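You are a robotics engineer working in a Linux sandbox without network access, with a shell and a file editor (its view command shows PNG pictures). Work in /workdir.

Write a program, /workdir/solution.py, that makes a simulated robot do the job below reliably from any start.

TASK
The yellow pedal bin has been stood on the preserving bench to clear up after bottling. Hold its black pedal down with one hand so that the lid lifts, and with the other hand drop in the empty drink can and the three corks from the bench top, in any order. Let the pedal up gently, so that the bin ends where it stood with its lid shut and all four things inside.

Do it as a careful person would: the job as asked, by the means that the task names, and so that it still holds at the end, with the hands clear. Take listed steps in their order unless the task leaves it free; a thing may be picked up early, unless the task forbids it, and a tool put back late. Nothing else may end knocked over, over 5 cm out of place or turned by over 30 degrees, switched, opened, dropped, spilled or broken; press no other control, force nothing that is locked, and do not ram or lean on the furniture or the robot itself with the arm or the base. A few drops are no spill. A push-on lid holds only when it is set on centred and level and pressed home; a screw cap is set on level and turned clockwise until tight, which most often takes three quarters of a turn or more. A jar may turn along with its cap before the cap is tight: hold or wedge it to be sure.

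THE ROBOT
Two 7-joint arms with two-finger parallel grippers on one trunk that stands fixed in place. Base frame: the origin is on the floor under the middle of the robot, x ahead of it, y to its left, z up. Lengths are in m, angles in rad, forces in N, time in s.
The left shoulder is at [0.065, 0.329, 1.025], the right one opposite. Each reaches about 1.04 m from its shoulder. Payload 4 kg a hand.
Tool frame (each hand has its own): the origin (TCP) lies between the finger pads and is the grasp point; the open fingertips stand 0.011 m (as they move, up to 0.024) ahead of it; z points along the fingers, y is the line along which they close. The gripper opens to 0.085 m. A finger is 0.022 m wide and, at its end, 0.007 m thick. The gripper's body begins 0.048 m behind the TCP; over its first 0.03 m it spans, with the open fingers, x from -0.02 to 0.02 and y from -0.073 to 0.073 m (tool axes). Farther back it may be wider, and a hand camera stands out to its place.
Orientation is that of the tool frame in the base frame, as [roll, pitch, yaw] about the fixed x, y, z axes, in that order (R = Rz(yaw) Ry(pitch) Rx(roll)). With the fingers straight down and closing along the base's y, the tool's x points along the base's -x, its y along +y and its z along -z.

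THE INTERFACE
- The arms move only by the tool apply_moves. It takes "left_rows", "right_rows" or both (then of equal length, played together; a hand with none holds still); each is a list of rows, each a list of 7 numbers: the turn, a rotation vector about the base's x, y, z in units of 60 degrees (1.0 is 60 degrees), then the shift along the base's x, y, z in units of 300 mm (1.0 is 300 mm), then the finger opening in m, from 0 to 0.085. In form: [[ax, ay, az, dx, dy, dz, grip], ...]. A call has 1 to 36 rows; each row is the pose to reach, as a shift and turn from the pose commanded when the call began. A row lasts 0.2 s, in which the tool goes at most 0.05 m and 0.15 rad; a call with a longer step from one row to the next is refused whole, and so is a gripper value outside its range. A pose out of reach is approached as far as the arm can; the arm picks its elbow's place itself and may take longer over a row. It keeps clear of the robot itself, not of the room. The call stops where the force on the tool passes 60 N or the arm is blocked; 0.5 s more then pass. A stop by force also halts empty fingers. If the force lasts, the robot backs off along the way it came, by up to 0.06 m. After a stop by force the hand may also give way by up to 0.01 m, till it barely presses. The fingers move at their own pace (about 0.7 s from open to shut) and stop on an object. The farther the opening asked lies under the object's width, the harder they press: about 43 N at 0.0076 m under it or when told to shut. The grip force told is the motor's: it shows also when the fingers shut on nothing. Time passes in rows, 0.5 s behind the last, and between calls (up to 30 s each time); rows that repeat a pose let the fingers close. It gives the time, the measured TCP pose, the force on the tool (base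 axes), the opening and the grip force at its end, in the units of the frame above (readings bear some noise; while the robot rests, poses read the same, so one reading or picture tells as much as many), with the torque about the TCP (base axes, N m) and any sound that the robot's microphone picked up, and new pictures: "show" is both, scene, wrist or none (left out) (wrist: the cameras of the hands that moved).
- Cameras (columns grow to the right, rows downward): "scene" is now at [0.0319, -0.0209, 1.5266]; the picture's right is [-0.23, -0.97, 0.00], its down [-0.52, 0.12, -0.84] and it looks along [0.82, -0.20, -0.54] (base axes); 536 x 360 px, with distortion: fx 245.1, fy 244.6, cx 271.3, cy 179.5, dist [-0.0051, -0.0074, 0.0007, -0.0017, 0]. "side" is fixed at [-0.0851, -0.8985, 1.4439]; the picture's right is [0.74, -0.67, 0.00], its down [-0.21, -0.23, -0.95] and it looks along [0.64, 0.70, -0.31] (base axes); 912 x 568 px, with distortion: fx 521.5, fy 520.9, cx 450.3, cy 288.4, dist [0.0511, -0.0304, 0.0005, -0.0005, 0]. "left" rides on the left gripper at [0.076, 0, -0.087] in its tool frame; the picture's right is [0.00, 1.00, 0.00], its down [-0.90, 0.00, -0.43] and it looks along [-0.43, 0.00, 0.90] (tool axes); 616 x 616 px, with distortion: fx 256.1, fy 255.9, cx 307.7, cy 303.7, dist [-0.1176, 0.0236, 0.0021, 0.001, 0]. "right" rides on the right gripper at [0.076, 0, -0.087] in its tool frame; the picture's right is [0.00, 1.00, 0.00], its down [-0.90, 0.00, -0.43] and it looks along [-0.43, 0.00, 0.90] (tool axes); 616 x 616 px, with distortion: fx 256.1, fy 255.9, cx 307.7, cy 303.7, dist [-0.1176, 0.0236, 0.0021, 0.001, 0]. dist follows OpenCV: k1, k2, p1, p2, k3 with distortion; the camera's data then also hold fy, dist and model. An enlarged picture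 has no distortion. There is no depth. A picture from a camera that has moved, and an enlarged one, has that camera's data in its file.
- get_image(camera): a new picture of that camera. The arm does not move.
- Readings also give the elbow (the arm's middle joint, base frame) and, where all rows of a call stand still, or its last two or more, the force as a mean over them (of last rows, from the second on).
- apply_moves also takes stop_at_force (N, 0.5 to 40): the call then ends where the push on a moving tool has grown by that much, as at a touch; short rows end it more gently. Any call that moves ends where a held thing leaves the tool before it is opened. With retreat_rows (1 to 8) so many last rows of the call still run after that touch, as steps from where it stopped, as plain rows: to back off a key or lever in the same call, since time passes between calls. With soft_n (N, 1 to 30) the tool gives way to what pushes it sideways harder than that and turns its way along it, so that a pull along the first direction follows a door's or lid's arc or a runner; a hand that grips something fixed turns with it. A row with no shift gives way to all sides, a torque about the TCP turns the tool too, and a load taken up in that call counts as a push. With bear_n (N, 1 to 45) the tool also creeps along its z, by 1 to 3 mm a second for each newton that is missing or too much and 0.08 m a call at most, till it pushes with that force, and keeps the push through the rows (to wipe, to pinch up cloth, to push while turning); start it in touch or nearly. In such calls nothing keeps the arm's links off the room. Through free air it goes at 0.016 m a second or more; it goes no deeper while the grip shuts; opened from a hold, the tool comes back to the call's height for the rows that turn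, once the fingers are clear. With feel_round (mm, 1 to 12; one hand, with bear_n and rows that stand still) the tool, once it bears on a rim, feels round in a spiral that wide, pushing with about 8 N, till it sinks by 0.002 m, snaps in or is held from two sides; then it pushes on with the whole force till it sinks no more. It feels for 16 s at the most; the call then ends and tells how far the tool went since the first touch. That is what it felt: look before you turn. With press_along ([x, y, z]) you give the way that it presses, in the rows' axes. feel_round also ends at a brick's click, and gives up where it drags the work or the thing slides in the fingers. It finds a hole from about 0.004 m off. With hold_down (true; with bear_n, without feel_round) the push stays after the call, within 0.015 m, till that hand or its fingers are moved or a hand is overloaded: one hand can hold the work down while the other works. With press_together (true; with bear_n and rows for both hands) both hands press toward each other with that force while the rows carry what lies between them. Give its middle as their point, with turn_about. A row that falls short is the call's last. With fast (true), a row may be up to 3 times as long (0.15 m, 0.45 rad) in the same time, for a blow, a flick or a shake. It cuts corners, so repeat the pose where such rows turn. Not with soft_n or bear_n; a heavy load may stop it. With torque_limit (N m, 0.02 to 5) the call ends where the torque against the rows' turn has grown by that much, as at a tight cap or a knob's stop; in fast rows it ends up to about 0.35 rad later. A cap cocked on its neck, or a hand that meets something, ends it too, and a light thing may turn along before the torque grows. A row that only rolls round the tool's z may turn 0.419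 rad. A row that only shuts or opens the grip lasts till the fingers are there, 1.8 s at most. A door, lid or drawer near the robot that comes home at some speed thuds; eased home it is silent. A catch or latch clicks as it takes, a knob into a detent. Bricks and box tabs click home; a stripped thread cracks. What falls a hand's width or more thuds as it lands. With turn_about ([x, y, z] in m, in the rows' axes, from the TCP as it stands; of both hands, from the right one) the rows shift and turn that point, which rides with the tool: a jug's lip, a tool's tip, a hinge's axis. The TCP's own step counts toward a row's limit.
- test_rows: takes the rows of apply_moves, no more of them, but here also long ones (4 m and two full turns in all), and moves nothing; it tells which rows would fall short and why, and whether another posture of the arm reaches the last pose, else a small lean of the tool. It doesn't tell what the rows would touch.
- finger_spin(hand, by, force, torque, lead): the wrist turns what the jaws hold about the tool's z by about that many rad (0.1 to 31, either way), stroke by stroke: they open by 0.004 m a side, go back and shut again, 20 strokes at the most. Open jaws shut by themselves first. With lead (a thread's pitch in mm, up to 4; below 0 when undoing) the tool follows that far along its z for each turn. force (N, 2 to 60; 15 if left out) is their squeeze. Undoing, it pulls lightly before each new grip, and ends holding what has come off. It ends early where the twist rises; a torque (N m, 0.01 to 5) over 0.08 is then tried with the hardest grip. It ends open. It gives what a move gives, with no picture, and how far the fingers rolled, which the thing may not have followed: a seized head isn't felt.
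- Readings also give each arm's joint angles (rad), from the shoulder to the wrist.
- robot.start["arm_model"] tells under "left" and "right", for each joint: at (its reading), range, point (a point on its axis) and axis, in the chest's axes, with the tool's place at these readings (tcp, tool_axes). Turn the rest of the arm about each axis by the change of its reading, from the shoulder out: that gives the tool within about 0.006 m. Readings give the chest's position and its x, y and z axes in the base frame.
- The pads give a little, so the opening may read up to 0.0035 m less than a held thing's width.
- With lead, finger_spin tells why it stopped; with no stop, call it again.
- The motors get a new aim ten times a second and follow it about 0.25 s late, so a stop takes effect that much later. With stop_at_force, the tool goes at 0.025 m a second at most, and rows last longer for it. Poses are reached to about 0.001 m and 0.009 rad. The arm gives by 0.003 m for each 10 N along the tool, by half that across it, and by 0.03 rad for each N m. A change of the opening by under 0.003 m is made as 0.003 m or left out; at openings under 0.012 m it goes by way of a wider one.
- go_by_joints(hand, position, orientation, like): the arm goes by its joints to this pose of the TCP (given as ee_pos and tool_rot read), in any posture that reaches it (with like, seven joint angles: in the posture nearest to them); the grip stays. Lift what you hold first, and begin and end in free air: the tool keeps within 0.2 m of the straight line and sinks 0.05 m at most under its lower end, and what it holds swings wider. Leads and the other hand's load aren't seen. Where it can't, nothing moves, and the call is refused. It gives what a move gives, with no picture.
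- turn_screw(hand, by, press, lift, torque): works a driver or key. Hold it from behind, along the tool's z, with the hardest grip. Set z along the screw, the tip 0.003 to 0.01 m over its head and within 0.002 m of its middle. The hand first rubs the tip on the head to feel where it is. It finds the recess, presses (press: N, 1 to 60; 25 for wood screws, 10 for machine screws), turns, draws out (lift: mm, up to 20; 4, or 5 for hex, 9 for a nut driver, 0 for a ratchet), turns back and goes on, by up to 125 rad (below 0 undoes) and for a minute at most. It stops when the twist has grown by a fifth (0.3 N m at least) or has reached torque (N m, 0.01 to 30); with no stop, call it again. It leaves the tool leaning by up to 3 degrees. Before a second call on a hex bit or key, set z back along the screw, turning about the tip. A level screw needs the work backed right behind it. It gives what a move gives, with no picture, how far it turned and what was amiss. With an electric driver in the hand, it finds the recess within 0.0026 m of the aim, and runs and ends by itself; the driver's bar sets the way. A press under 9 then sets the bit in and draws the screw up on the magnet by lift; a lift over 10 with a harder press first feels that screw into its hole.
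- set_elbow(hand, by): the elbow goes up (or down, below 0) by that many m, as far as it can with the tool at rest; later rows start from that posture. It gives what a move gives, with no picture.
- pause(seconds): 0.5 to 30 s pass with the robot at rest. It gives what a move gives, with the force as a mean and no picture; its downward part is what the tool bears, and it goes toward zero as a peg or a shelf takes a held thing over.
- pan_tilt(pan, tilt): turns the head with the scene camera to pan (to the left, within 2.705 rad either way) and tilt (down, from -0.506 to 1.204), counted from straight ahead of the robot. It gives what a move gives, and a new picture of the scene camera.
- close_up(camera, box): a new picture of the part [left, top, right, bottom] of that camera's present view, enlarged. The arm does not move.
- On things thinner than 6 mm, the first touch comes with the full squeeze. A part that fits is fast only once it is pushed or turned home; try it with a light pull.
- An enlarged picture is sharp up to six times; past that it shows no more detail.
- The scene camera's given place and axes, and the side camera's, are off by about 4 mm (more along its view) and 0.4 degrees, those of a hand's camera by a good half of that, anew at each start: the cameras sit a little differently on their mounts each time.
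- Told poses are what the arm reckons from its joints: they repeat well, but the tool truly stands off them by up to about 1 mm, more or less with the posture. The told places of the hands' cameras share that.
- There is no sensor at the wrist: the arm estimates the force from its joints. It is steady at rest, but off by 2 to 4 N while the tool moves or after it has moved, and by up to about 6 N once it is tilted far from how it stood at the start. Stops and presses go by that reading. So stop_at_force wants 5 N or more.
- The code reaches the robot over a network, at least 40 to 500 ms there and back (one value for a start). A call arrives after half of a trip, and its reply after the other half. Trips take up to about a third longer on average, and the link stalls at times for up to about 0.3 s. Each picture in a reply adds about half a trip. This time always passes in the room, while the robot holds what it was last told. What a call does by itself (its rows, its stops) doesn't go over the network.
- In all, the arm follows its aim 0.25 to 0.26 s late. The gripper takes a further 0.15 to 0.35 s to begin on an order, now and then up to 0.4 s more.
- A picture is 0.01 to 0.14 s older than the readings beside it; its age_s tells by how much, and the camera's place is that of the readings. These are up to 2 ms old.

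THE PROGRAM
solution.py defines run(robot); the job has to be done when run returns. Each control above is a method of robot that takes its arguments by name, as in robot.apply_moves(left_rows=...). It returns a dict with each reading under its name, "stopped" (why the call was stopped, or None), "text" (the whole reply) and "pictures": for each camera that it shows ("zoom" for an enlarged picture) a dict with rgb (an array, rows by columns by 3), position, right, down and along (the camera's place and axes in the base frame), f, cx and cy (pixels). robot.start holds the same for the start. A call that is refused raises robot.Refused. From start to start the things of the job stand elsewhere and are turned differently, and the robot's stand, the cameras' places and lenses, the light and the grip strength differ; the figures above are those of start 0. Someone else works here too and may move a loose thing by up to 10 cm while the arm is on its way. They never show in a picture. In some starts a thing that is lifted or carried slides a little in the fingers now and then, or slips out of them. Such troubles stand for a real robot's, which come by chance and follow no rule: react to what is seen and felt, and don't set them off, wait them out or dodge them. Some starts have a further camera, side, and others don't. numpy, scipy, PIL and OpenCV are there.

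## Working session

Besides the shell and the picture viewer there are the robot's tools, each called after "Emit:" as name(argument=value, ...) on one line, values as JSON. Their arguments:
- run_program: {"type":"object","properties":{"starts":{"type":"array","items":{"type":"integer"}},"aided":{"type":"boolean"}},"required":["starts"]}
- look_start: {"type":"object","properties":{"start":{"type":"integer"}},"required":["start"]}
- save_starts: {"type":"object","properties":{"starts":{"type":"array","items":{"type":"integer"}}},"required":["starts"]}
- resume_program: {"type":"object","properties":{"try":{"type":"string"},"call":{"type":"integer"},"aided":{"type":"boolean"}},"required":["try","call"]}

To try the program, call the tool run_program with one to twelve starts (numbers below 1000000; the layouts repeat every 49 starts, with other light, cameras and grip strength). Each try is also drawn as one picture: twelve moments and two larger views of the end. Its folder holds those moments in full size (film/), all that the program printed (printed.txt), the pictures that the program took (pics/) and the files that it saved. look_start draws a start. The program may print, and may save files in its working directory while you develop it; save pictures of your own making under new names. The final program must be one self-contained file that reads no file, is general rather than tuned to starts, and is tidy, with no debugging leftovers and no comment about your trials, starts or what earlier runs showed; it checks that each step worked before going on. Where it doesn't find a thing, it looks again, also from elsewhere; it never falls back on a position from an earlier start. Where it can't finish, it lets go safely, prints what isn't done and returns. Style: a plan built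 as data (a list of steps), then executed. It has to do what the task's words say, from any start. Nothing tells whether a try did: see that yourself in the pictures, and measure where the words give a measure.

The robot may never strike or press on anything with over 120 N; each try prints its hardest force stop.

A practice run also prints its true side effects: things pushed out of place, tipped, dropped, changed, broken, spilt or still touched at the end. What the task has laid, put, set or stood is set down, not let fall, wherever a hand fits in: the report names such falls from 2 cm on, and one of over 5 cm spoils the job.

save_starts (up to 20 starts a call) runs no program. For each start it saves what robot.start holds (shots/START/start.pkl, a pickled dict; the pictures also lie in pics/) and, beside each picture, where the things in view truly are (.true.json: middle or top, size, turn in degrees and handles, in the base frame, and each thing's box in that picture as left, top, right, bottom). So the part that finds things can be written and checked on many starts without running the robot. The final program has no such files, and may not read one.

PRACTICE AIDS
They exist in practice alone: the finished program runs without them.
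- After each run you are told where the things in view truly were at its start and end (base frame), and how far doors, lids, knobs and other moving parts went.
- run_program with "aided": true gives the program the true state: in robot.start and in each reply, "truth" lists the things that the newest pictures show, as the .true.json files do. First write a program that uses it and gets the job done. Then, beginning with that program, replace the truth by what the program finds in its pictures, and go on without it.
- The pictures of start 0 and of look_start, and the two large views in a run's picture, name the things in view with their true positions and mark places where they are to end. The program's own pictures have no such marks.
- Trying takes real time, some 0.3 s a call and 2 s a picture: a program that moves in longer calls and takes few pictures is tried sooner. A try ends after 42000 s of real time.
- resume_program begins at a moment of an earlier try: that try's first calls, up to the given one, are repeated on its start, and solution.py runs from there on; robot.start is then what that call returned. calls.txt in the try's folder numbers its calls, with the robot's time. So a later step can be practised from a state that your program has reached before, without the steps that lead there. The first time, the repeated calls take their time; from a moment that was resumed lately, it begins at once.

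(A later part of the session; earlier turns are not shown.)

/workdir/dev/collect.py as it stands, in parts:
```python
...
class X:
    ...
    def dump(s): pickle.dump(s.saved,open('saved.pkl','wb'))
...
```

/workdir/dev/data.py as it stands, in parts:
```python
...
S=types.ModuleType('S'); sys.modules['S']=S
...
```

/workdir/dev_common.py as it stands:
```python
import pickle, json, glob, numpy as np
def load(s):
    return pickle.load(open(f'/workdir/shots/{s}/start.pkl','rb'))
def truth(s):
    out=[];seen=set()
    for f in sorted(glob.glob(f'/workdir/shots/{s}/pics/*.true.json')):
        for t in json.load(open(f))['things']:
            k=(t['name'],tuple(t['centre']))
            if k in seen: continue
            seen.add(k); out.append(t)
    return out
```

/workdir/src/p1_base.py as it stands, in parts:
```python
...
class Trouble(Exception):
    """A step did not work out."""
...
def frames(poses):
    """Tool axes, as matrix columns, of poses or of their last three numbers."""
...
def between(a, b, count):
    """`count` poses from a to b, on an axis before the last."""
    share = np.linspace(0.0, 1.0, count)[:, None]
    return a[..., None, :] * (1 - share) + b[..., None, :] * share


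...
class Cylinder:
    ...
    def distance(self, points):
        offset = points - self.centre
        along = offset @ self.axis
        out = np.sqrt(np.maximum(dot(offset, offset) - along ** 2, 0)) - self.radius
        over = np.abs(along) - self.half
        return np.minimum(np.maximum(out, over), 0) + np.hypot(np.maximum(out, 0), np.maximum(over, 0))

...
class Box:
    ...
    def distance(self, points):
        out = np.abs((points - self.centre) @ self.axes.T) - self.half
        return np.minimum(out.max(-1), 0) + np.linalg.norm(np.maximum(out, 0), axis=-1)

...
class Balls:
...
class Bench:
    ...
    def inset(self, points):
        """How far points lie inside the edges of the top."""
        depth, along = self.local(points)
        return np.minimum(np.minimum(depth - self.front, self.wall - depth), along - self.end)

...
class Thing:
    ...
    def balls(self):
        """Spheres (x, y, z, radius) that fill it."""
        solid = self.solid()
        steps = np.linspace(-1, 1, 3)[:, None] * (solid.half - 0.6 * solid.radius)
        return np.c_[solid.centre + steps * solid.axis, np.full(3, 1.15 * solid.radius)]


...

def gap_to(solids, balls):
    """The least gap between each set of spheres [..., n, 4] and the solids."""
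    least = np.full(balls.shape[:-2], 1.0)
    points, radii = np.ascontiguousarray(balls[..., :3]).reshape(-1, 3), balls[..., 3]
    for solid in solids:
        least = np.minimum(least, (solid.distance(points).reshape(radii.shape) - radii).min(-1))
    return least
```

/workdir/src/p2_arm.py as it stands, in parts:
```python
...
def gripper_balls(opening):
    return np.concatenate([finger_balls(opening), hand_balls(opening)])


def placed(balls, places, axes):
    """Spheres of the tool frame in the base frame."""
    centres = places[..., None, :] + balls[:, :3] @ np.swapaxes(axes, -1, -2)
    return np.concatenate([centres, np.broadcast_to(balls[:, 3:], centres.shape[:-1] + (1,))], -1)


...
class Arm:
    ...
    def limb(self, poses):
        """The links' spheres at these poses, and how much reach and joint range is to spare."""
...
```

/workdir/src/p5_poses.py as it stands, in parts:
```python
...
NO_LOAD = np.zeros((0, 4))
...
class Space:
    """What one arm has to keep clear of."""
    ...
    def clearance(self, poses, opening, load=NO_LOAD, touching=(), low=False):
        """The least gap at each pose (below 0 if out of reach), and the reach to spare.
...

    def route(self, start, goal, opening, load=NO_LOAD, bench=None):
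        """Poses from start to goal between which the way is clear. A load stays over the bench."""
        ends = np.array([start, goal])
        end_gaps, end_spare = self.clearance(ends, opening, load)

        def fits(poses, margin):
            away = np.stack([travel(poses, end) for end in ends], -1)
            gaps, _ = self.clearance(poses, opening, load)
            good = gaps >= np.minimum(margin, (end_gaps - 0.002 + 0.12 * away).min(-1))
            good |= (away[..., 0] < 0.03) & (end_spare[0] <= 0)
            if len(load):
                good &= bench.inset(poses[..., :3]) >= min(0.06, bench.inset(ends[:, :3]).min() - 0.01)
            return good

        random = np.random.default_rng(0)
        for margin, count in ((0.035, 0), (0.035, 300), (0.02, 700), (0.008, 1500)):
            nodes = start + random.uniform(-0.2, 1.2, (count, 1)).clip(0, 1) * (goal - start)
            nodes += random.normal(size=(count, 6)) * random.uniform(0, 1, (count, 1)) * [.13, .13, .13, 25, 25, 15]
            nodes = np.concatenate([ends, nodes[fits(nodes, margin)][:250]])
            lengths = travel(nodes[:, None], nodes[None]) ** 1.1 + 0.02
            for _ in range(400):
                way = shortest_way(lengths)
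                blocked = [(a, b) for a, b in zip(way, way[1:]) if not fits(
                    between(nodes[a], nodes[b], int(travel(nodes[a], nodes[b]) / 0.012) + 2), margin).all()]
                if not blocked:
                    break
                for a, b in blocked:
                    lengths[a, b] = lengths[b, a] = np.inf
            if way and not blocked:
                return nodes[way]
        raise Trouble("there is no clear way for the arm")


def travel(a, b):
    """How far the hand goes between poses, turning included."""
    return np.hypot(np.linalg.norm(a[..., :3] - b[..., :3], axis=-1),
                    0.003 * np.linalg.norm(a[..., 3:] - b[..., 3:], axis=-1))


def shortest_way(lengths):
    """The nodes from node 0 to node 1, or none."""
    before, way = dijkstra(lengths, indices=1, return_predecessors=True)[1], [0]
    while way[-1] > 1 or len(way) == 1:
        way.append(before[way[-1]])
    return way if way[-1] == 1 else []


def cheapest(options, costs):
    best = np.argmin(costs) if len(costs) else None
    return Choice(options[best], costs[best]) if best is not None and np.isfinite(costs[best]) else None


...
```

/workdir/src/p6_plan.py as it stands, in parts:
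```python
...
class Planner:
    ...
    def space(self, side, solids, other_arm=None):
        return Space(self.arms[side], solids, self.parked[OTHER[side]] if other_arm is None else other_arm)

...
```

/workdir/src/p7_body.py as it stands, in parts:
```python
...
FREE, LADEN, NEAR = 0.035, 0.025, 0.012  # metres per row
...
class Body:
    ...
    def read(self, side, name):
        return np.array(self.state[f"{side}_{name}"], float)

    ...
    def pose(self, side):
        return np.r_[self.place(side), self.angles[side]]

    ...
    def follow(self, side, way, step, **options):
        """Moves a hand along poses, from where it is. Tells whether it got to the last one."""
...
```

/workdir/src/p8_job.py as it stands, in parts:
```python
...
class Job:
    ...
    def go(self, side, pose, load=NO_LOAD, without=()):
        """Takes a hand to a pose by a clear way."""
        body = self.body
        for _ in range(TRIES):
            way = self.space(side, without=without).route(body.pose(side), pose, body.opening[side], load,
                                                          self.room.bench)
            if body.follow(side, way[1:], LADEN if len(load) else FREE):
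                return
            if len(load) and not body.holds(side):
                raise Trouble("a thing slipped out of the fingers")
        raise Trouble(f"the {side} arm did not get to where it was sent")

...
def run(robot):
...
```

View /workdir/runs/011_start0/film.png

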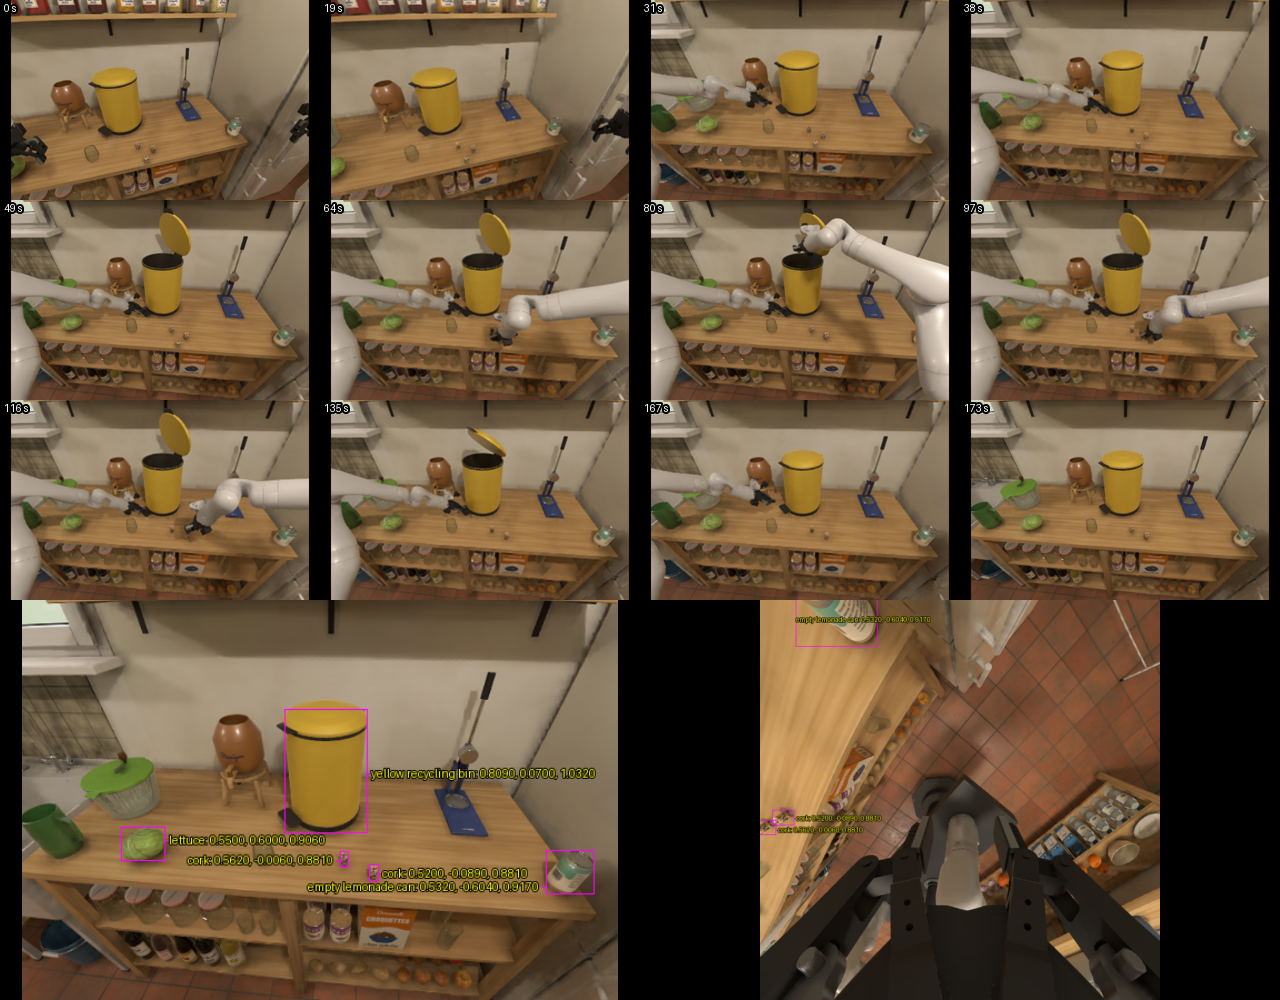

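```bash
cd /workdir/dev; cat > replay.py <<'E'
from data import *
import traceback
class End(BaseException): pass
class Fake:
    class Refused(Exception): pass
    def __init__(s,d,upto=None):
        s.start,s.log=pickle.load(open(f'/workdir/runs/{d}/log.pkl','rb')); s.i=0; s.upto=upto or len(s.log)
    def __getattr__(s,name):
        def f(**kw):
            if s.i>=s.upto: raise End()
            n,k,out=s.log[s.i]; s.i+=1
            if n!=name: print('DIVERGED at',s.i,n,name); raise End()
            if isinstance(out,str): raise s.Refused(out)
            return out
        return f
def replay(d,upto=None):
    r=Fake(d,upto); jobs=[]; J=S.Job
    class J2(J):
        def __init__(s,*a): J.__init__(s,*a); jobs.append(s)
    S.Job=J2
    try: S.run(r)
    except End: pass
    finally: S.Job=J
    return jobs[0],r
def why(space,pose,opening,load=S.NO_LOAD):
    links,spare=space.arm.limb(pose); g=S.placed(np.concatenate([S.gripper_balls(opening),load]),pose[:3],S.frames(pose))
    out=[]
    for so in space.solids+[S.Balls(space.other_arm),S.TRUNK]:
        for nm,b in (('hand',g),('link',links)):
            d=so.distance(b[:,:3])-b[:,3]; out.append((round(float(d.min()),3),nm,int(d.argmin()),type(so).__name__,np.round(getattr(so,'centre',[0]),2).tolist()))
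    return 'spare %.3f'%spare,sorted(out)[:3]
E
cat > t_dbg.py <<'E'
from replay import *
R=S.Space.route
def route(self,start,goal,opening,load=S.NO_LOAD,bench=None):
    t=time.time()
    try: w=R(self,start,goal,opening,load,bench); print('route',len(w),round(time.time()-t,1)); print(w); return w
    except S.Trouble:
        print('FAILED',start,goal,why(self,start,opening,load),why(self,goal,opening,load),sep='\n'); pickle.dump((self,start,goal,opening,load,bench),open('/tmp/r.pkl','wb')); raise End()
S.Space.route=route
replay('011_start0')
E
python3 t_dbg.py | tail -42
```

```text
step survey [] 20.4
Approach(turn=np.float64(0.0), pedal_hand='left', cost=np.float64(1.3587635831065887), moves=[])
step press_pedal ['left'] 22.1
route 2 0.0
[[  0.19    0.555   1.14   60.035  90.      0.   ]
 [  0.666   0.246   0.991 -49.695  40.      0.   ]]
touch [0.705 0.198 0.924] [  0.704   0.198   0.94  -49.695  40.      0.   ] [-1.7  1.9 -0.9]
press 0.9244 [-3.5  3.1  5.6]
press 0.9242 [-5.2  3.9 12.6]
press 0.9193 [-4.6  2.4 13.6]
press 0.9135 [-4.8  2.4 11.5]
press 0.9072 [-0.9  2.5 10.8]
press 0.9004 [-1.7  2.3  8.4]
press 0.8965 [0.5 1.9 9.1]
press 0.8963 [-3.7  3.4 17.1]
step drop_in ['right', Thing(kind='cork', xy=array([ 0.469, -0.042]), lying=None)] 49.0
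pedal [0.705 0.197 0.896] [-3.7  3.3 17.7]
route 2 0.0
[[  0.227  -0.529   1.14  -49.965  90.      0.   ]
 [  0.427  -0.053   0.989  15.163  67.5     0.   ]]
route 4 9.0
[[ 0.455 -0.051  0.945 15.163 67.5    0.   ]
 [ 0.543 -0.026  1.07  19.791 53.159 -1.849]
 [ 0.642  0.027  1.265 26.324 38.66   6.533]
 [ 0.726  0.046  1.281 27.985 24.     0.   ]]
route 2 0.0
[[ 0.726  0.047  1.28  27.985 24.     0.   ]
 [ 0.787  0.079  1.281 27.985 24.     0.   ]]
pedal [0.705 0.197 0.896] [-3.1  3.4 17.3]
drop: ['heard: thud'] ['heard: thud']
step drop_in ['right', Thing(kind='cork', xy=array([ 0.523, -0.087]), lying=None)] 83.3
pedal [0.705 0.197 0.896] [-2.9  3.5 17.5]
route 4 2.5
[[ 0.725  0.046  1.282 27.985 24.     0.   ]
 [ 0.663  0.021  1.292 29.104 33.079  0.536]
 [ 0.572 -0.051  1.116 27.409 54.023  1.437]
 [ 0.485 -0.107  0.989 27.646 67.5    0.   ]]
FAILED
[ 0.51  -0.096  0.944 27.646 67.5    0.   ]
[ 0.726  0.046  1.281 27.985 24.     0.   ]
('spare 0.098', [(0.074, 'hand', 28, 'Cylinder', [0.57, -0.01, 0.88]), (0.151, 'hand', 26, 'Cylinder', [0.81, 0.07, 1.03]), (0.153, 'link', 3, 'Cylinder', [0.0, 0.0, 0.82])])
('spare 0.082', [(0.038, 'hand', 28, 'Cylinder', [0.81, 0.07, 1.03]), (0.054, 'hand', 11, 'Cylinder', [0.87, -0.0, 1.33]), (0.1, 'hand', 26, 'Cylinder', [0.84, 0.04, 1.44])])
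```

```bash
cd /workdir; python3 - <<'E'
p='/workdir/src/p1_base.py'; s=open(p).read()
s=s[:s.index('def gap_to(')]+'''def gap_to(solids, balls):
    """The least gap between each set of spheres [..., n, 4] and the solids, up to 0.1 m."""
    sets = balls.reshape(-1, *balls.shape[-2:])
    points, radii = sets[..., :3], sets[..., 3]
    middles = points.mean(1)
    extents = (np.linalg.norm(points - middles[:, None], axis=-1) + radii).max(1)
    least = np.full(len(sets), 0.1)
    for solid in solids:
        near = np.nonzero(solid.distance(middles) - extents < least)[0]
        if len(near):
            gaps = solid.distance(points[near].reshape(-1, 3)).reshape(len(near), -1) - radii[near]
            least[near] = np.minimum(least[near], gaps.min(1))
    return least.reshape(balls.shape[:-2])
'''
open(p,'w').write(s)
p='/workdir/src/p5_poses.py'; s=open(p).read()
a=s.index('    def route('); b=s.index('def travel(')
s=s[:a]+'''    def route(self, start, goal, opening, load=NO_LOAD, bench=None):
        """Poses that lead from start to goal by clear straight legs. A load stays over the bench."""
        ends = np.array([start, goal])
        end_gaps, end_spare = self.clearance(ends, opening, load)

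        def fits(poses):
            away = np.stack([travel(poses, end) for end in ends], -1)
            good = self.clearance(poses, opening, load)[0] >= np.minimum(margin, (end_gaps - 0.003 + 0.1 * away).min(-1))
            good |= (away[..., 0] < 0.04) & (end_spare[0] <= 0)
            if len(load):
                good &= bench.inset(poses[..., :3]) >= min(0.05, bench.inset(ends[:, :3]).min() - 0.015)
            return good

        def clear(firsts, lasts):
            firsts, lasts = np.broadcast_arrays(firsts, lasts)
            good = fits(between(firsts, lasts, 8)).all(-1)
            if good.any():
                count = int(travel(firsts[good], lasts[good]).max() / 0.015) + 2
                good[good] = fits(between(firsts[good], lasts[good], count)).all(-1)
            return good

        random, count = np.random.default_rng(0), 600
        for margin in (0.035, 0.022, 0.012, 0.005):
            if clear(ends[:1], ends[1:])[0]:
                return [goal]
            nodes = start + random.uniform(-0.2, 1.2, (count, 2)).clip(0, 1).repeat(3, 1) * (goal - start)
            nodes += random.normal(size=(count, 6)) * random.uniform(0, 1, (count, 1)) * [.15, .15, .15, 25, 20, 5]
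            nodes = nodes[fits(nodes)]
            nodes = nodes[np.argsort(travel(start, nodes) + travel(nodes, goal))]
            firsts, lasts = [start], [goal]
            for batch in np.array_split(nodes, len(nodes) // 30 + 1):
                reached, reaching = clear(start, batch), clear(batch, goal)
                if (reached & reaching).any():
                    return [batch[np.argmax(reached & reaching)], goal]
                firsts, lasts = firsts + list(batch[reached]), lasts + list(batch[reaching])
            pairs = np.array([(firsts[i], lasts[j]) for i, j in random.integers(0, (len(firsts), len(lasts)), (300, 2))])
            pairs = pairs[clear(pairs[:, 0], pairs[:, 1])]
            if len(pairs):
                lengths = travel(start, pairs[:, 0]) + travel(pairs[:, 0], pairs[:, 1]) + travel(pairs[:, 1], goal)
                return [*pairs[lengths.argmin()], goal]
        raise Trouble("there is no clear way for the arm")


'''+s[b:]
a=s.index('def shortest_way('); b=s.index('def cheapest(')
s=s[:a]+s[b:]
open(p,'w').write(s)
p='/workdir/src/p8_job.py'; s=open(p).read()
s=s.replace('body.follow(side, way[1:], LADEN','body.follow(side, way, LADEN')
open(p,'w').write(s)
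E
sed -i '/^from scipy.sparse.csgraph/d' src/p1_base.py
cd dev; python3 t_dbg.py 2>&1 | grep -A3 route | head -40; grep -n "" ../runs/011_start0/calls.txt | sed -n '48,58p' | cut -c1-150
cat > ../solution.py <<'E'
import numpy as np
def run(robot):
    def up(d,n):
        r=robot.apply_moves(left_rows=[[0,0,0,0,0,d*k/n/.3,0] for k in range(1,n+1)])
        T=r.get('truth') or []
        print(r['time'],d,r['left_ee_pos'],r['left_wrist_force'],[{k:v for k,v in t.items() if k not in('name','box','size','centre')} for t in T if 'lid' in t['name'] or 'pedal' in t['name']],[l for l in r['text'].splitlines() if 'heard' in l])
        return r
    robot.get_image(camera='scene')
    r=up(.01,6)
    while r['left_ee_pos'][2]<.914: r=up(.003,4)
    for i in range(40):
        r=up(.0005,2)
        if r['left_ee_pos'][2]>.9245: break
E
```

```text
route 1 0.0
[array([  0.666,   0.246,   0.991, -49.695,  40.   ,   0.   ])]
touch [0.705 0.198 0.924] [  0.704   0.198   0.94  -49.695  40.      0.   ] [-1.7  1.9 -0.9]
press 0.9244 [-3.5  3.1  5.6]
--
route 1 0.0
[array([ 0.427, -0.053,  0.989, 15.163, 67.5  ,  0.   ])]
route 2 0.2
[array([ 0.592, -0.004,  1.284, 38.528, 20.491,  2.009]), array([ 0.726,  0.046,  1.281, 27.985, 24.   ,  0.   ])]
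route 1 0.0
[array([ 0.787,  0.079,  1.281, 27.985, 24.   ,  0.   ])]
pedal [0.705 0.197 0.896] [-3.1  3.4 17.3]
drop: ['heard: thud'] ['heard: thud']
--
route 2 0.1
[array([ 0.675,  0.018,  1.278, 23.154, 32.767, -0.229]), array([ 0.485, -0.107,  0.989, 27.646, 67.5  ,  0.   ])]
route 2 0.2
[array([ 0.603, -0.014,  1.284, 38.756, 20.491,  2.009]), array([ 0.726,  0.046,  1.281, 27.985, 24.   ,  0.   ])]
route 2 0.2
[array([ 0.603, -0.014,  1.284, 38.756, 20.491,  2.009]), array([ 0.726,  0.046,  1.281, 27.985, 24.   ,  0.   ])]
route 2 0.2
[array([ 0.605, -0.013,  1.278, 38.756, 20.491,  2.009]), array([ 0.726,  0.046,  1.281, 27.985, 24.   ,  0.   ])]
route 1 0.0
[array([ 0.51 , -0.095,  0.945, 27.549, 67.5  ,  0.   ])]
route 1 0.0
[array([ 0.441, -0.131,  1.041, 27.561, 65.   ,  0.   ])]
DIVERGED at 51 get_image apply_moves
48:48 111.9 s apply_moves
49:49 113.3 s apply_moves
50:50 115.7 s apply_moves
51:51 115.8 s get_image
52:52 120.0 s apply_moves
53:53 127.5 s apply_moves
54:54 134.9 s apply_moves
55:55 142.3 s apply_moves
56:56 149.7 s apply_moves
57:57 157.2 s apply_moves
58:58 164.6 s apply_moves
```

Emit:
resume_program(try="011_start0", call=52, aided=true)

```text
start 0: the program ran to its end; ended at 149 s after 26 calls; force stops 0; side effects: can bin pedal is still touched; picture: runs/012_start0/film.png
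truly, at the start (base frame, m): empty lemonade can middle [0.532, -0.604, 0.917], turned 58.0 degrees; yellow recycling bin middle [0.809, 0.07, 1.032], turned -139.0 degrees; cork middle [0.562, -0.006, 0.881], turned -25.0 degrees; cork middle [0.519, -0.087, 0.881], turned -26.0 degrees; cork middle [0.465, -0.041, 0.881], turned 157.0 degrees; vinegar cruet middle [0.55, 0.231, 0.902], turned -90.0 degrees; lettuce middle [0.55, 0.6, 0.906], turned -90.0 degrees; vinegar crock tap middle [0.765, 0.38, 1.043], turned to 0.0 degrees (shut 0.0, open 90.0); yellow recycling bin pedal middle [0.711, 0.184, 0.899], turned to -0.0 degrees (shut 0.0, open 6.0); tall fridge-freezer fridge door middle [0.401, -1.019, 1.262], turned to 0.0 degrees (shut 0.0, open 112.0)
truly, at the end (base frame, m): empty lemonade can middle [0.532, -0.604, 0.917], turned 58.0 degrees; yellow recycling bin middle [0.809, 0.07, 1.032], turned -139.0 degrees; cork middle [0.562, -0.006, 0.881], turned -25.0 degrees; cork middle [0.52, -0.089, 0.881], turned -26.0 degrees; cork middle [0.722, 0.037, 0.905], turned 107.0 degrees; yellow recycling bin pedal middle [0.712, 0.184, 0.899], turned to 0.0 degrees (shut 0.0, open 6.0); vinegar cruet middle [0.55, 0.231, 0.902], turned -90.0 degrees; vinegar crock tap middle [0.765, 0.38, 1.043], turned to 0.0 degrees (shut 0.0, open 90.0); vinegar crock middle [0.849, 0.38, 1.014], turned -90.0 degrees; yellow recycling bin lid middle [0.808, 0.071, 1.223], turned to -0.0 degrees (shut 0.0, open 94.0); tin of cat food middle [0.623, 0.09, 0.555], turned -85.0 degrees; empty preserving jar lid middle [0.545, 0.453, 0.649], turned to -0.0 degrees (shut 0.0, open 115.0); yoghurt jar middle [0.601, 0.256, 0.535], turned -89.0 degrees; tin of cat food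 middle [0.527, 0.089, 0.555], turned -88.0 degrees; lettuce middle [0.55, 0.6, 0.906], turned -90.0 degrees; tin of cat food middle [0.623, -0.005, 0.555], turned -74.0 degrees
truly, parts that move: vinegar crock tap turns from 0 (shut) to 90 (open) degrees: 0 at the start, 0 to 0 on the way, 0 at the end; yellow recycling bin pedal turns from 0 (shut) to 6 (open) degrees: -0 at the start, -0 to 6.5 on the way, 0 at the end; tall fridge-freezer fridge door turns from 0 (shut) to 112 (open) degrees: 0 at the start, 0 to 0 on the way, 0 at the end; yellow recycling bin lid turns from 0 (shut) to 94 (open) degrees: -0 at the start, -0 to 68.2 on the way, -0 at the end; empty preserving jar lid turns from 0 (shut) to 115 (open) degrees: -0 at the start, -0 to -0 on the way, -0 at the end; jar of mirabelles clip turns from 0 (shut) to 110 (open) degrees: -0 at the start, -0 to -0 on the way, -0 at the end; jar of cherries clip turns from 0 (shut) to 110 (open) degrees: -0 at the start, -0 to -0 on the way, -0 at the end
es': 'turns', 'axis': [-0.76, -0.65, 0.0], 'pivot': [0.871, -0.002, 0.896], 'now': 0.0, 'shut_open': [0.0, 6.0]}, {'handles': [[0.72, 0.174, 1.211]], 'moves': 'turns', 'axis': [0.76, 0.65, 0.0], 'pivot': [0.89, -0.025, 1.209], 'now': -0.0, 'shut_open': [0.0, 94.0]}, {'handles': [[0.509, 0.465, 0.648]], 'moves': 'turns', 'axis': [0.31, 0.95, 0.0], 'pivot': [0.593, 0.438, 0.64], 'now': -0.0, 'shut_open': [0.0, 115.0]}] []
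145.9 0.0005 [0.704, 0.1979, 0.9245] [-2.4, 2.1, 7.3] [{'handles': [[0.71, 0.186, 0.904]], 'moves': 'turns', 'axis': [-0.76, -0.65, 0.0], 'pivot': [0.871, -0.002, 0.896], 'now': 0.0, 'shut_open': [0.0, 6.0]}, {'handles': [[0.72, 0.174, 1.211]], 'moves': 'turns', 'axis': [0.76, 0.65, 0.0], 'pivot': [0.89, -0.025, 1.209], 'now': -0.0, 'shut_open': [0.0, 94.0]}, {'handles': [[0.509, 0.465, 0.648]], 'moves': 'turns', 'axis': [0.31, 0.95, 0.0], 'pivot': [0.593, 0.438, 0.64], 'now': -0.0, 'shut_open': [0.0, 115.0]}] []
147.1 0.0005 [0.704, 0.1979, 0.9245] [-2.0, 2.0, 5.9] [{'handles': [[0.71, 0.186, 0.904]], 'moves': 'turns', 'axis': [-0.76, -0.65, 0.0], 'pivot': [0.871, -0.002, 0.896], 'now': 0.0, 'shut_open': [0.0, 6.0]}, {'handles': [[0.72, 0.174, 1.211]], 'moves': 'turns', 'axis': [0.76, 0.65, 0.0], 'pivot': [0.89, -0.025, 1.209], 'now': -0.0, 'shut_open': [0.0, 94.0]}, {'handles': [[0.509, 0.465, 0.648]], 'moves': 'turns', 'axis': [0.31, 0.95, 0.0], 'pivot': [0.593, 0.438, 0.64], 'now': -0.0, 'shut_open': [0.0, 115.0]}] []
148.1 0.0005 [0.704, 0.1979, 0.9245] [-2.1, 1.9, 5.6] [{'handles': [[0.71, 0.186, 0.904]], 'moves': 'turns', 'axis': [-0.76, -0.65, 0.0], 'pivot': [0.871, -0.002, 0.896], 'now': 0.0, 'shut_open': [0.0, 6.0]}, {'handles': [[0.72, 0.174, 1.211]], 'moves': 'turns', 'axis': [0.76, 0.65, 0.0], 'pivot': [0.89, -0.025, 1.209], 'now': -0.0, 'shut_open': [0.0, 94.0]}, {'handles': [[0.509, 0.465, 0.648]], 'moves': 'turns', 'axis': [0.31, 0.95, 0.0], 'pivot': [0.593, 0.438, 0.64], 'now': -0.0, 'shut_open': [0.0, 115.0]}] []
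149.1 0.0005 [0.704, 0.1979, 0.9246] [-1.8, 1.9, 4.6] [{'handles': [[0.71, 0.186, 0.904]], 'moves': 'turns', 'axis': [-0.76, -0.65, 0.0], 'pivot': [0.871, -0.002, 0.896], 'now': 0.0, 'shut_open': [0.0, 6.0]}, {'handles': [[0.72, 0.174, 1.211]], 'moves': 'turns', 'axis': [0.76, 0.65, 0.0], 'pivot': [0.89, -0.025, 1.209], 'now': -0.0, 'shut_open': [0.0, 94.0]}, {'handles': [[0.509, 0.465, 0.648]], 'moves': 'turns', 'axis': [0.31, 0.95, 0.0], 'pivot': [0.593, 0.438, 0.64], 'now': -0.0, 'shut_open': [0.0, 115.0]}] []
```

```bash
cd /workdir; python3 - <<'E'
import re
for l in open('runs/012_start0/printed.txt'):
    print(l[:l.index('[{')], re.findall(r"'now': (-?[\d.]+)",l)[:2], l[l.rindex('}]')+2:].strip())
E
ls -la --time-style=full-iso runs/012_start0 | head
```

```text
122.0 0.01 [0.705, 0.1972, 0.8964] [2.5, 2.0, 3.0]  ['6.5', '-0.0'] []
123.5 0.003 [0.7042, 0.1973, 0.8979] [1.2, 2.0, 2.2]  ['6.1', '-0.0'] []
124.9 0.003 [0.704, 0.1974, 0.9023] [-0.8, 3.5, 3.9]  ['5.2', '-0.0'] []
126.3 0.003 [0.7039, 0.1978, 0.9069] [-1.2, 2.2, 5.5]  ['4.1', '-0.0'] []
127.7 0.003 [0.7038, 0.1978, 0.9104] [-3.7, 3.1, 6.1]  ['3.3', '-0.0'] []
129.1 0.003 [0.7041, 0.1978, 0.9133] [-4.3, 3.4, 7.1]  ['2.5', '-0.0'] []
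130.6 0.003 [0.7039, 0.1978, 0.917] [-4.3, 3.6, 7.7]  ['1.7', '18.1'] []
131.6 0.0005 [0.704, 0.1981, 0.9185] [-5.3, 4.3, 8.5]  ['1.4', '14.7'] []
132.6 0.0005 [0.704, 0.1981, 0.9189] [-5.7, 4.4, 8.7]  ['1.3', '13.7'] []
133.6 0.0005 [0.7039, 0.1978, 0.9196] [-5.0, 3.3, 8.7]  ['1.2', '12.1'] []
134.7 0.0005 [0.7039, 0.1978, 0.9198] [-4.9, 3.4, 8.7]  ['1.1', '11.5'] []
135.7 0.0005 [0.7039, 0.1978, 0.9205] [-5.1, 3.5, 8.9]  ['0.9', '9.4'] []
136.7 0.0005 [0.704, 0.198, 0.9215] [-5.0, 3.5, 8.9]  ['0.7', '7.3'] []
137.7 0.0005 [0.704, 0.198, 0.9219] [-5.0, 3.6, 9.1]  ['0.6', '6.2'] []
138.8 0.0005 [0.704, 0.198, 0.922] [-5.3, 3.4, 9.0]  ['0.6', '6.0'] []
139.8 0.0005 [0.7039, 0.1979, 0.9233] [-3.2, 2.4, 9.2]  ['0.3', '2.8'] []
140.8 0.0005 [0.7039, 0.1979, 0.9236] [-3.1, 2.2, 9.7]  ['0.2', '2.1'] []
141.8 0.0005 [0.7039, 0.198, 0.9241] [-3.2, 2.2, 9.4]  ['0.1', '0.9'] []
142.9 0.0005 [0.7039, 0.198, 0.9245] [-3.0, 2.2, 9.1]  ['0.0', '-0.0'] []
143.9 0.0005 [0.7039, 0.1979, 0.9245] [-3.0, 2.2, 8.7]  ['0.0', '-0.0'] []
144.9 0.0005 [0.704, 0.1979, 0.9245] [-2.5, 2.1, 7.4]  ['0.0', '-0.0'] []
145.9 0.0005 [0.704, 0.1979, 0.9245] [-2.4, 2.1, 7.3]  ['0.0', '-0.0'] []
147.1 0.0005 [0.704, 0.1979, 0.9245] [-2.0, 2.0, 5.9]  ['0.0', '-0.0'] []
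148.1 0.0005 [0.704, 0.1979, 0.9245] [-2.1, 1.9, 5.6]  ['0.0', '-0.0'] []
149.1 0.0005 [0.704, 0.1979, 0.9246] [-1.8, 1.9, 4.6]  ['0.0', '-0.0'] []
total 1472
drwxr-xr-x  4 agent agent    4096 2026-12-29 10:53:35.707549391 +0000 .
drwxr-xr-x 23 agent agent    4096 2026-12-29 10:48:07.447535545 +0000 ..
-rw-r--r--  1 agent agent    1689 1970-01-01 00:00:00.000000000 +0000 calls.txt
drwxr-xr-x  2 agent agent    4096 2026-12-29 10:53:35.695549390 +0000 film
-rw-r--r--  1 agent agent 1464412 1970-01-01 00:00:00.000000000 +0000 film.png
drwxr-xr-x  2 agent agent    4096 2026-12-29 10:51:54.682690035 +0000 pics
-rw-r--r--  1 agent agent   12362 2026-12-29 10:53:01.995547969 +0000 printed.txt
-rw-r--r--  1 agent agent     623 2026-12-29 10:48:07.453893768 +0000 solution.py
```

```bash
cd /workdir; cat > solution.py <<'E'
import numpy as np
def run(robot):
    def up(d,n,**kw):
        r=robot.apply_moves(left_rows=[[0,0,0,0,0,d*k/n/.3,0] for k in range(1,n+1)],**kw)
        return r['left_ee_pos'][2],[l for l in r['text'].splitlines() if 'heard' in l]
    z,_=up(.022,12)
    while z<.920: z,_=up(.002,2)
    for rep in range(4):
        for speed,n in ((2,18),(1,18),(.5,18),(.25,18),(.5,2)):
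            while z>.9225: z,_=up(-.0025,2)
            z0=z; H=[]; still=0; k=0
            while still<1:
                z,h=up(speed*.0002*n*(2.5 if n==2 else 1),n); H+=h; k+=1
                still+= z>.9243
            print(speed,n,z0,k,H)
E
```

```text
(no output)
```

Emit:
resume_program(try="011_start0", call=52)

```text
start 0: the program ran to its end; ended at 490 s after 178 calls; force stops 0; side effects: can bin pedal is still touched; picture: runs/013_start0/film.png
truly, at the start (base frame, m): empty lemonade can middle [0.532, -0.604, 0.917], turned 58.0 degrees; yellow recycling bin middle [0.809, 0.07, 1.032], turned -139.0 degrees; cork middle [0.562, -0.006, 0.881], turned -25.0 degrees; cork middle [0.519, -0.087, 0.881], turned -26.0 degrees; cork middle [0.465, -0.041, 0.881], turned 157.0 degrees; vinegar cruet middle [0.55, 0.231, 0.902], turned -90.0 degrees; lettuce middle [0.55, 0.6, 0.906], turned -90.0 degrees; vinegar crock tap middle [0.765, 0.38, 1.043], turned to 0.0 degrees (shut 0.0, open 90.0); yellow recycling bin pedal middle [0.711, 0.184, 0.899], turned to -0.0 degrees (shut 0.0, open 6.0); tall fridge-freezer fridge door middle [0.401, -1.019, 1.262], turned to 0.0 degrees (shut 0.0, open 112.0)
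truly, at the end (base frame, m): empty lemonade can middle [0.532, -0.604, 0.917], turned 58.0 degrees; yellow recycling bin middle [0.809, 0.07, 1.032], turned -139.0 degrees; cork middle [0.562, -0.006, 0.881], turned -25.0 degrees; cork middle [0.52, -0.089, 0.881], turned -26.0 degrees; yellow recycling bin pedal middle [0.712, 0.184, 0.899], turned to 0.0 degrees (shut 0.0, open 6.0); vinegar cruet middle [0.55, 0.231, 0.902], turned -90.0 degrees; vinegar crock tap middle [0.765, 0.38, 1.043], turned to 0.0 degrees (shut 0.0, open 90.0); vinegar crock middle [0.849, 0.38, 1.014], turned -90.0 degrees; yellow recycling bin lid middle [0.809, 0.071, 1.223], turned to -0.0 degrees (shut 0.0, open 94.0); tin of cat food middle [0.623, 0.09, 0.555], turned -85.0 degrees; empty preserving jar lid middle [0.545, 0.453, 0.649], turned to -0.0 degrees (shut 0.0, open 115.0); yoghurt jar middle [0.601, 0.256, 0.535], turned -89.0 degrees; tin of cat food middle [0.527, 0.089, 0.555], turned -88.0 degrees; tin of cat food middle [0.623, -0.005, 0.555], turned -74.0 degrees; lettuce middle [0.55, 0.6, 0.906], turned -90.0 degrees; yoghurt jar middle [0.601, 0.338, 0.535], turned -108.0 degrees
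truly, parts that move: vinegar crock tap turns from 0 (shut) to 90 (open) degrees: 0 at the start, 0 to 0 on the way, 0 at the end; yellow recycling bin pedal turns from 0 (shut) to 6 (open) degrees: -0 at the start, -0 to 6.5 on the way, 0 at the end; tall fridge-freezer fridge door turns from 0 (shut) to 112 (open) degrees: 0 at the start, 0 to 0 on the way, 0 at the end; empty preserving jar lid turns from 0 (shut) to 115 (open) degrees: -0 at the start, -0 to -0 on the way, -0 at the end; yellow recycling bin lid turns from 0 (shut) to 94 (open) degrees: 35.4 at the start, -0 to 35.4 on the way, -0 at the end
2 18 0.9203 1 []
1 18 0.9209 2 ['heard: thud']
0.5 18 0.9204 4 []
0.25 18 0.9204 8 ['heard: thud']
0.5 2 0.9202 14 []
2 18 0.92 2 []
1 18 0.9223 2 ['heard: thud']
0.5 18 0.921 4 ['heard: thud']
0.25 18 0.9214 7 []
0.5 2 0.9197 15 ['heard: thud']
2 18 0.9195 2 []
1 18 0.9216 2 []
0.5 18 0.9217 4 []
0.25 18 0.9216 6 []
0.5 2 0.9217 11 []
2 18 0.9221 1 []
1 18 0.9217 2 []
0.5 18 0.9215 4 []
0.25 18 0.9216 7 []
0.5 2 0.9199 15 ['heard: thud']
```

```bash
cd /workdir; cat > solution.py <<'E'
import numpy as np
def run(robot):
    def up(d,n,**kw):
        r=robot.apply_moves(left_rows=[[0,0,0,0,0,d*k/n/.3,0] for k in range(1,n+1)],**kw)
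        return r['left_ee_pos'][2],[l for l in r['text'].splitlines() if 'heard' in l]
    z,_=up(.022,12)
    while z<.920: z,_=up(.002,2)
    out={}
    for rep in range(8):
        for speed in (1.5,2,2.6,3.4):
            z,_=up(-.009,3)
            while z>.9215: z,_=up(-.002,2)
            z0=z; d=.9245-z+.0055
            z,h=up(d,min(36,int(d/(speed*.0002))))
            out.setdefault(speed,[]).append((round(z0,4),z,len(h)))
    for k,v in out.items(): print(k,v)
E
```

```text
(no output)
```

Emit:
resume_program(try="011_start0", call=52)

```text
start 0: the program ran to its end; ended at 324 s after 73 calls; force stops 0; side effects: can bin pedal is still touched; picture: runs/014_start0/film.png
truly, at the start (base frame, m): empty lemonade can middle [0.532, -0.604, 0.917], turned 58.0 degrees; yellow recycling bin middle [0.809, 0.07, 1.032], turned -139.0 degrees; cork middle [0.562, -0.006, 0.881], turned -25.0 degrees; cork middle [0.519, -0.087, 0.881], turned -26.0 degrees; cork middle [0.465, -0.041, 0.881], turned 157.0 degrees; vinegar cruet middle [0.55, 0.231, 0.902], turned -90.0 degrees; lettuce middle [0.55, 0.6, 0.906], turned -90.0 degrees; vinegar crock tap middle [0.765, 0.38, 1.043], turned to 0.0 degrees (shut 0.0, open 90.0); yellow recycling bin pedal middle [0.711, 0.184, 0.899], turned to -0.0 degrees (shut 0.0, open 6.0); tall fridge-freezer fridge door middle [0.401, -1.019, 1.262], turned to 0.0 degrees (shut 0.0, open 112.0)
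truly, at the end (base frame, m): empty lemonade can middle [0.532, -0.604, 0.917], turned 58.0 degrees; yellow recycling bin middle [0.809, 0.07, 1.032], turned -139.0 degrees; cork middle [0.562, -0.006, 0.881], turned -25.0 degrees; cork middle [0.52, -0.089, 0.881], turned -26.0 degrees; yellow recycling bin pedal middle [0.712, 0.184, 0.899], turned to 0.0 degrees (shut 0.0, open 6.0); vinegar cruet middle [0.55, 0.231, 0.902], turned -90.0 degrees; vinegar crock tap middle [0.765, 0.38, 1.043], turned to 0.0 degrees (shut 0.0, open 90.0); vinegar crock middle [0.849, 0.38, 1.014], turned -90.0 degrees; yellow recycling bin lid middle [0.809, 0.071, 1.223], turned to -0.0 degrees (shut 0.0, open 94.0); tin of cat food middle [0.623, 0.09, 0.555], turned -85.0 degrees; empty preserving jar lid middle [0.545, 0.453, 0.649], turned to -0.0 degrees (shut 0.0, open 115.0); yoghurt jar middle [0.601, 0.256, 0.535], turned -89.0 degrees; tin of cat food middle [0.527, 0.089, 0.555], turned -88.0 degrees; lettuce middle [0.55, 0.6, 0.906], turned -90.0 degrees; tin of cat food middle [0.623, -0.005, 0.555], turned -74.0 degrees; yoghurt jar middle [0.601, 0.338, 0.535], turned -108.0 degrees
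truly, parts that move: vinegar crock tap turns from 0 (shut) to 90 (open) degrees: 0 at the start, 0 to 0 on the way, 0 at the end; yellow recycling bin pedal turns from 0 (shut) to 6 (open) degrees: -0 at the start, -0 to 6.5 on the way, 0 at the end; tall fridge-freezer fridge door turns from 0 (shut) to 112 (open) degrees: 0 at the start, 0 to 0 on the way, 0 at the end; empty preserving jar lid turns from 0 (shut) to 115 (open) degrees: -0 at the start, -0 to -0 on the way, -0 at the end; yellow recycling bin lid turns from 0 (shut) to 94 (open) degrees: 35.4 at the start, -0 to 35.4 on the way, -0 at the end
1.5 [(0.9147, 0.9246, 1), (0.9212, 0.9245, 0), (0.9214, 0.9246, 1), (0.921, 0.9246, 1), (0.9212, 0.9245, 1), (0.9207, 0.9244, 0), (0.9214, 0.9245, 0), (0.9208, 0.9245, 0)]
2 [(0.9188, 0.9245, 1), (0.9211, 0.9243, 1), (0.9207, 0.9245, 1), (0.9206, 0.9244, 0), (0.9213, 0.9246, 1), (0.9206, 0.9245, 0), (0.9209, 0.9245, 1), (0.921, 0.9244, 1)]
2.6 [(0.9192, 0.9245, 0), (0.9214, 0.9245, 0), (0.9212, 0.9245, 1), (0.9213, 0.9244, 1), (0.9205, 0.9245, 1), (0.9189, 0.9245, 1), (0.9205, 0.9244, 1), (0.9213, 0.9246, 1)]
3.4 [(0.9194, 0.9245, 1), (0.9207, 0.9244, 1), (0.9212, 0.9244, 1), (0.9206, 0.9245, 1), (0.9215, 0.9245, 1), (0.9213, 0.9245, 1), (0.9214, 0.9245, 1), (0.921, 0.9244, 1)]
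```

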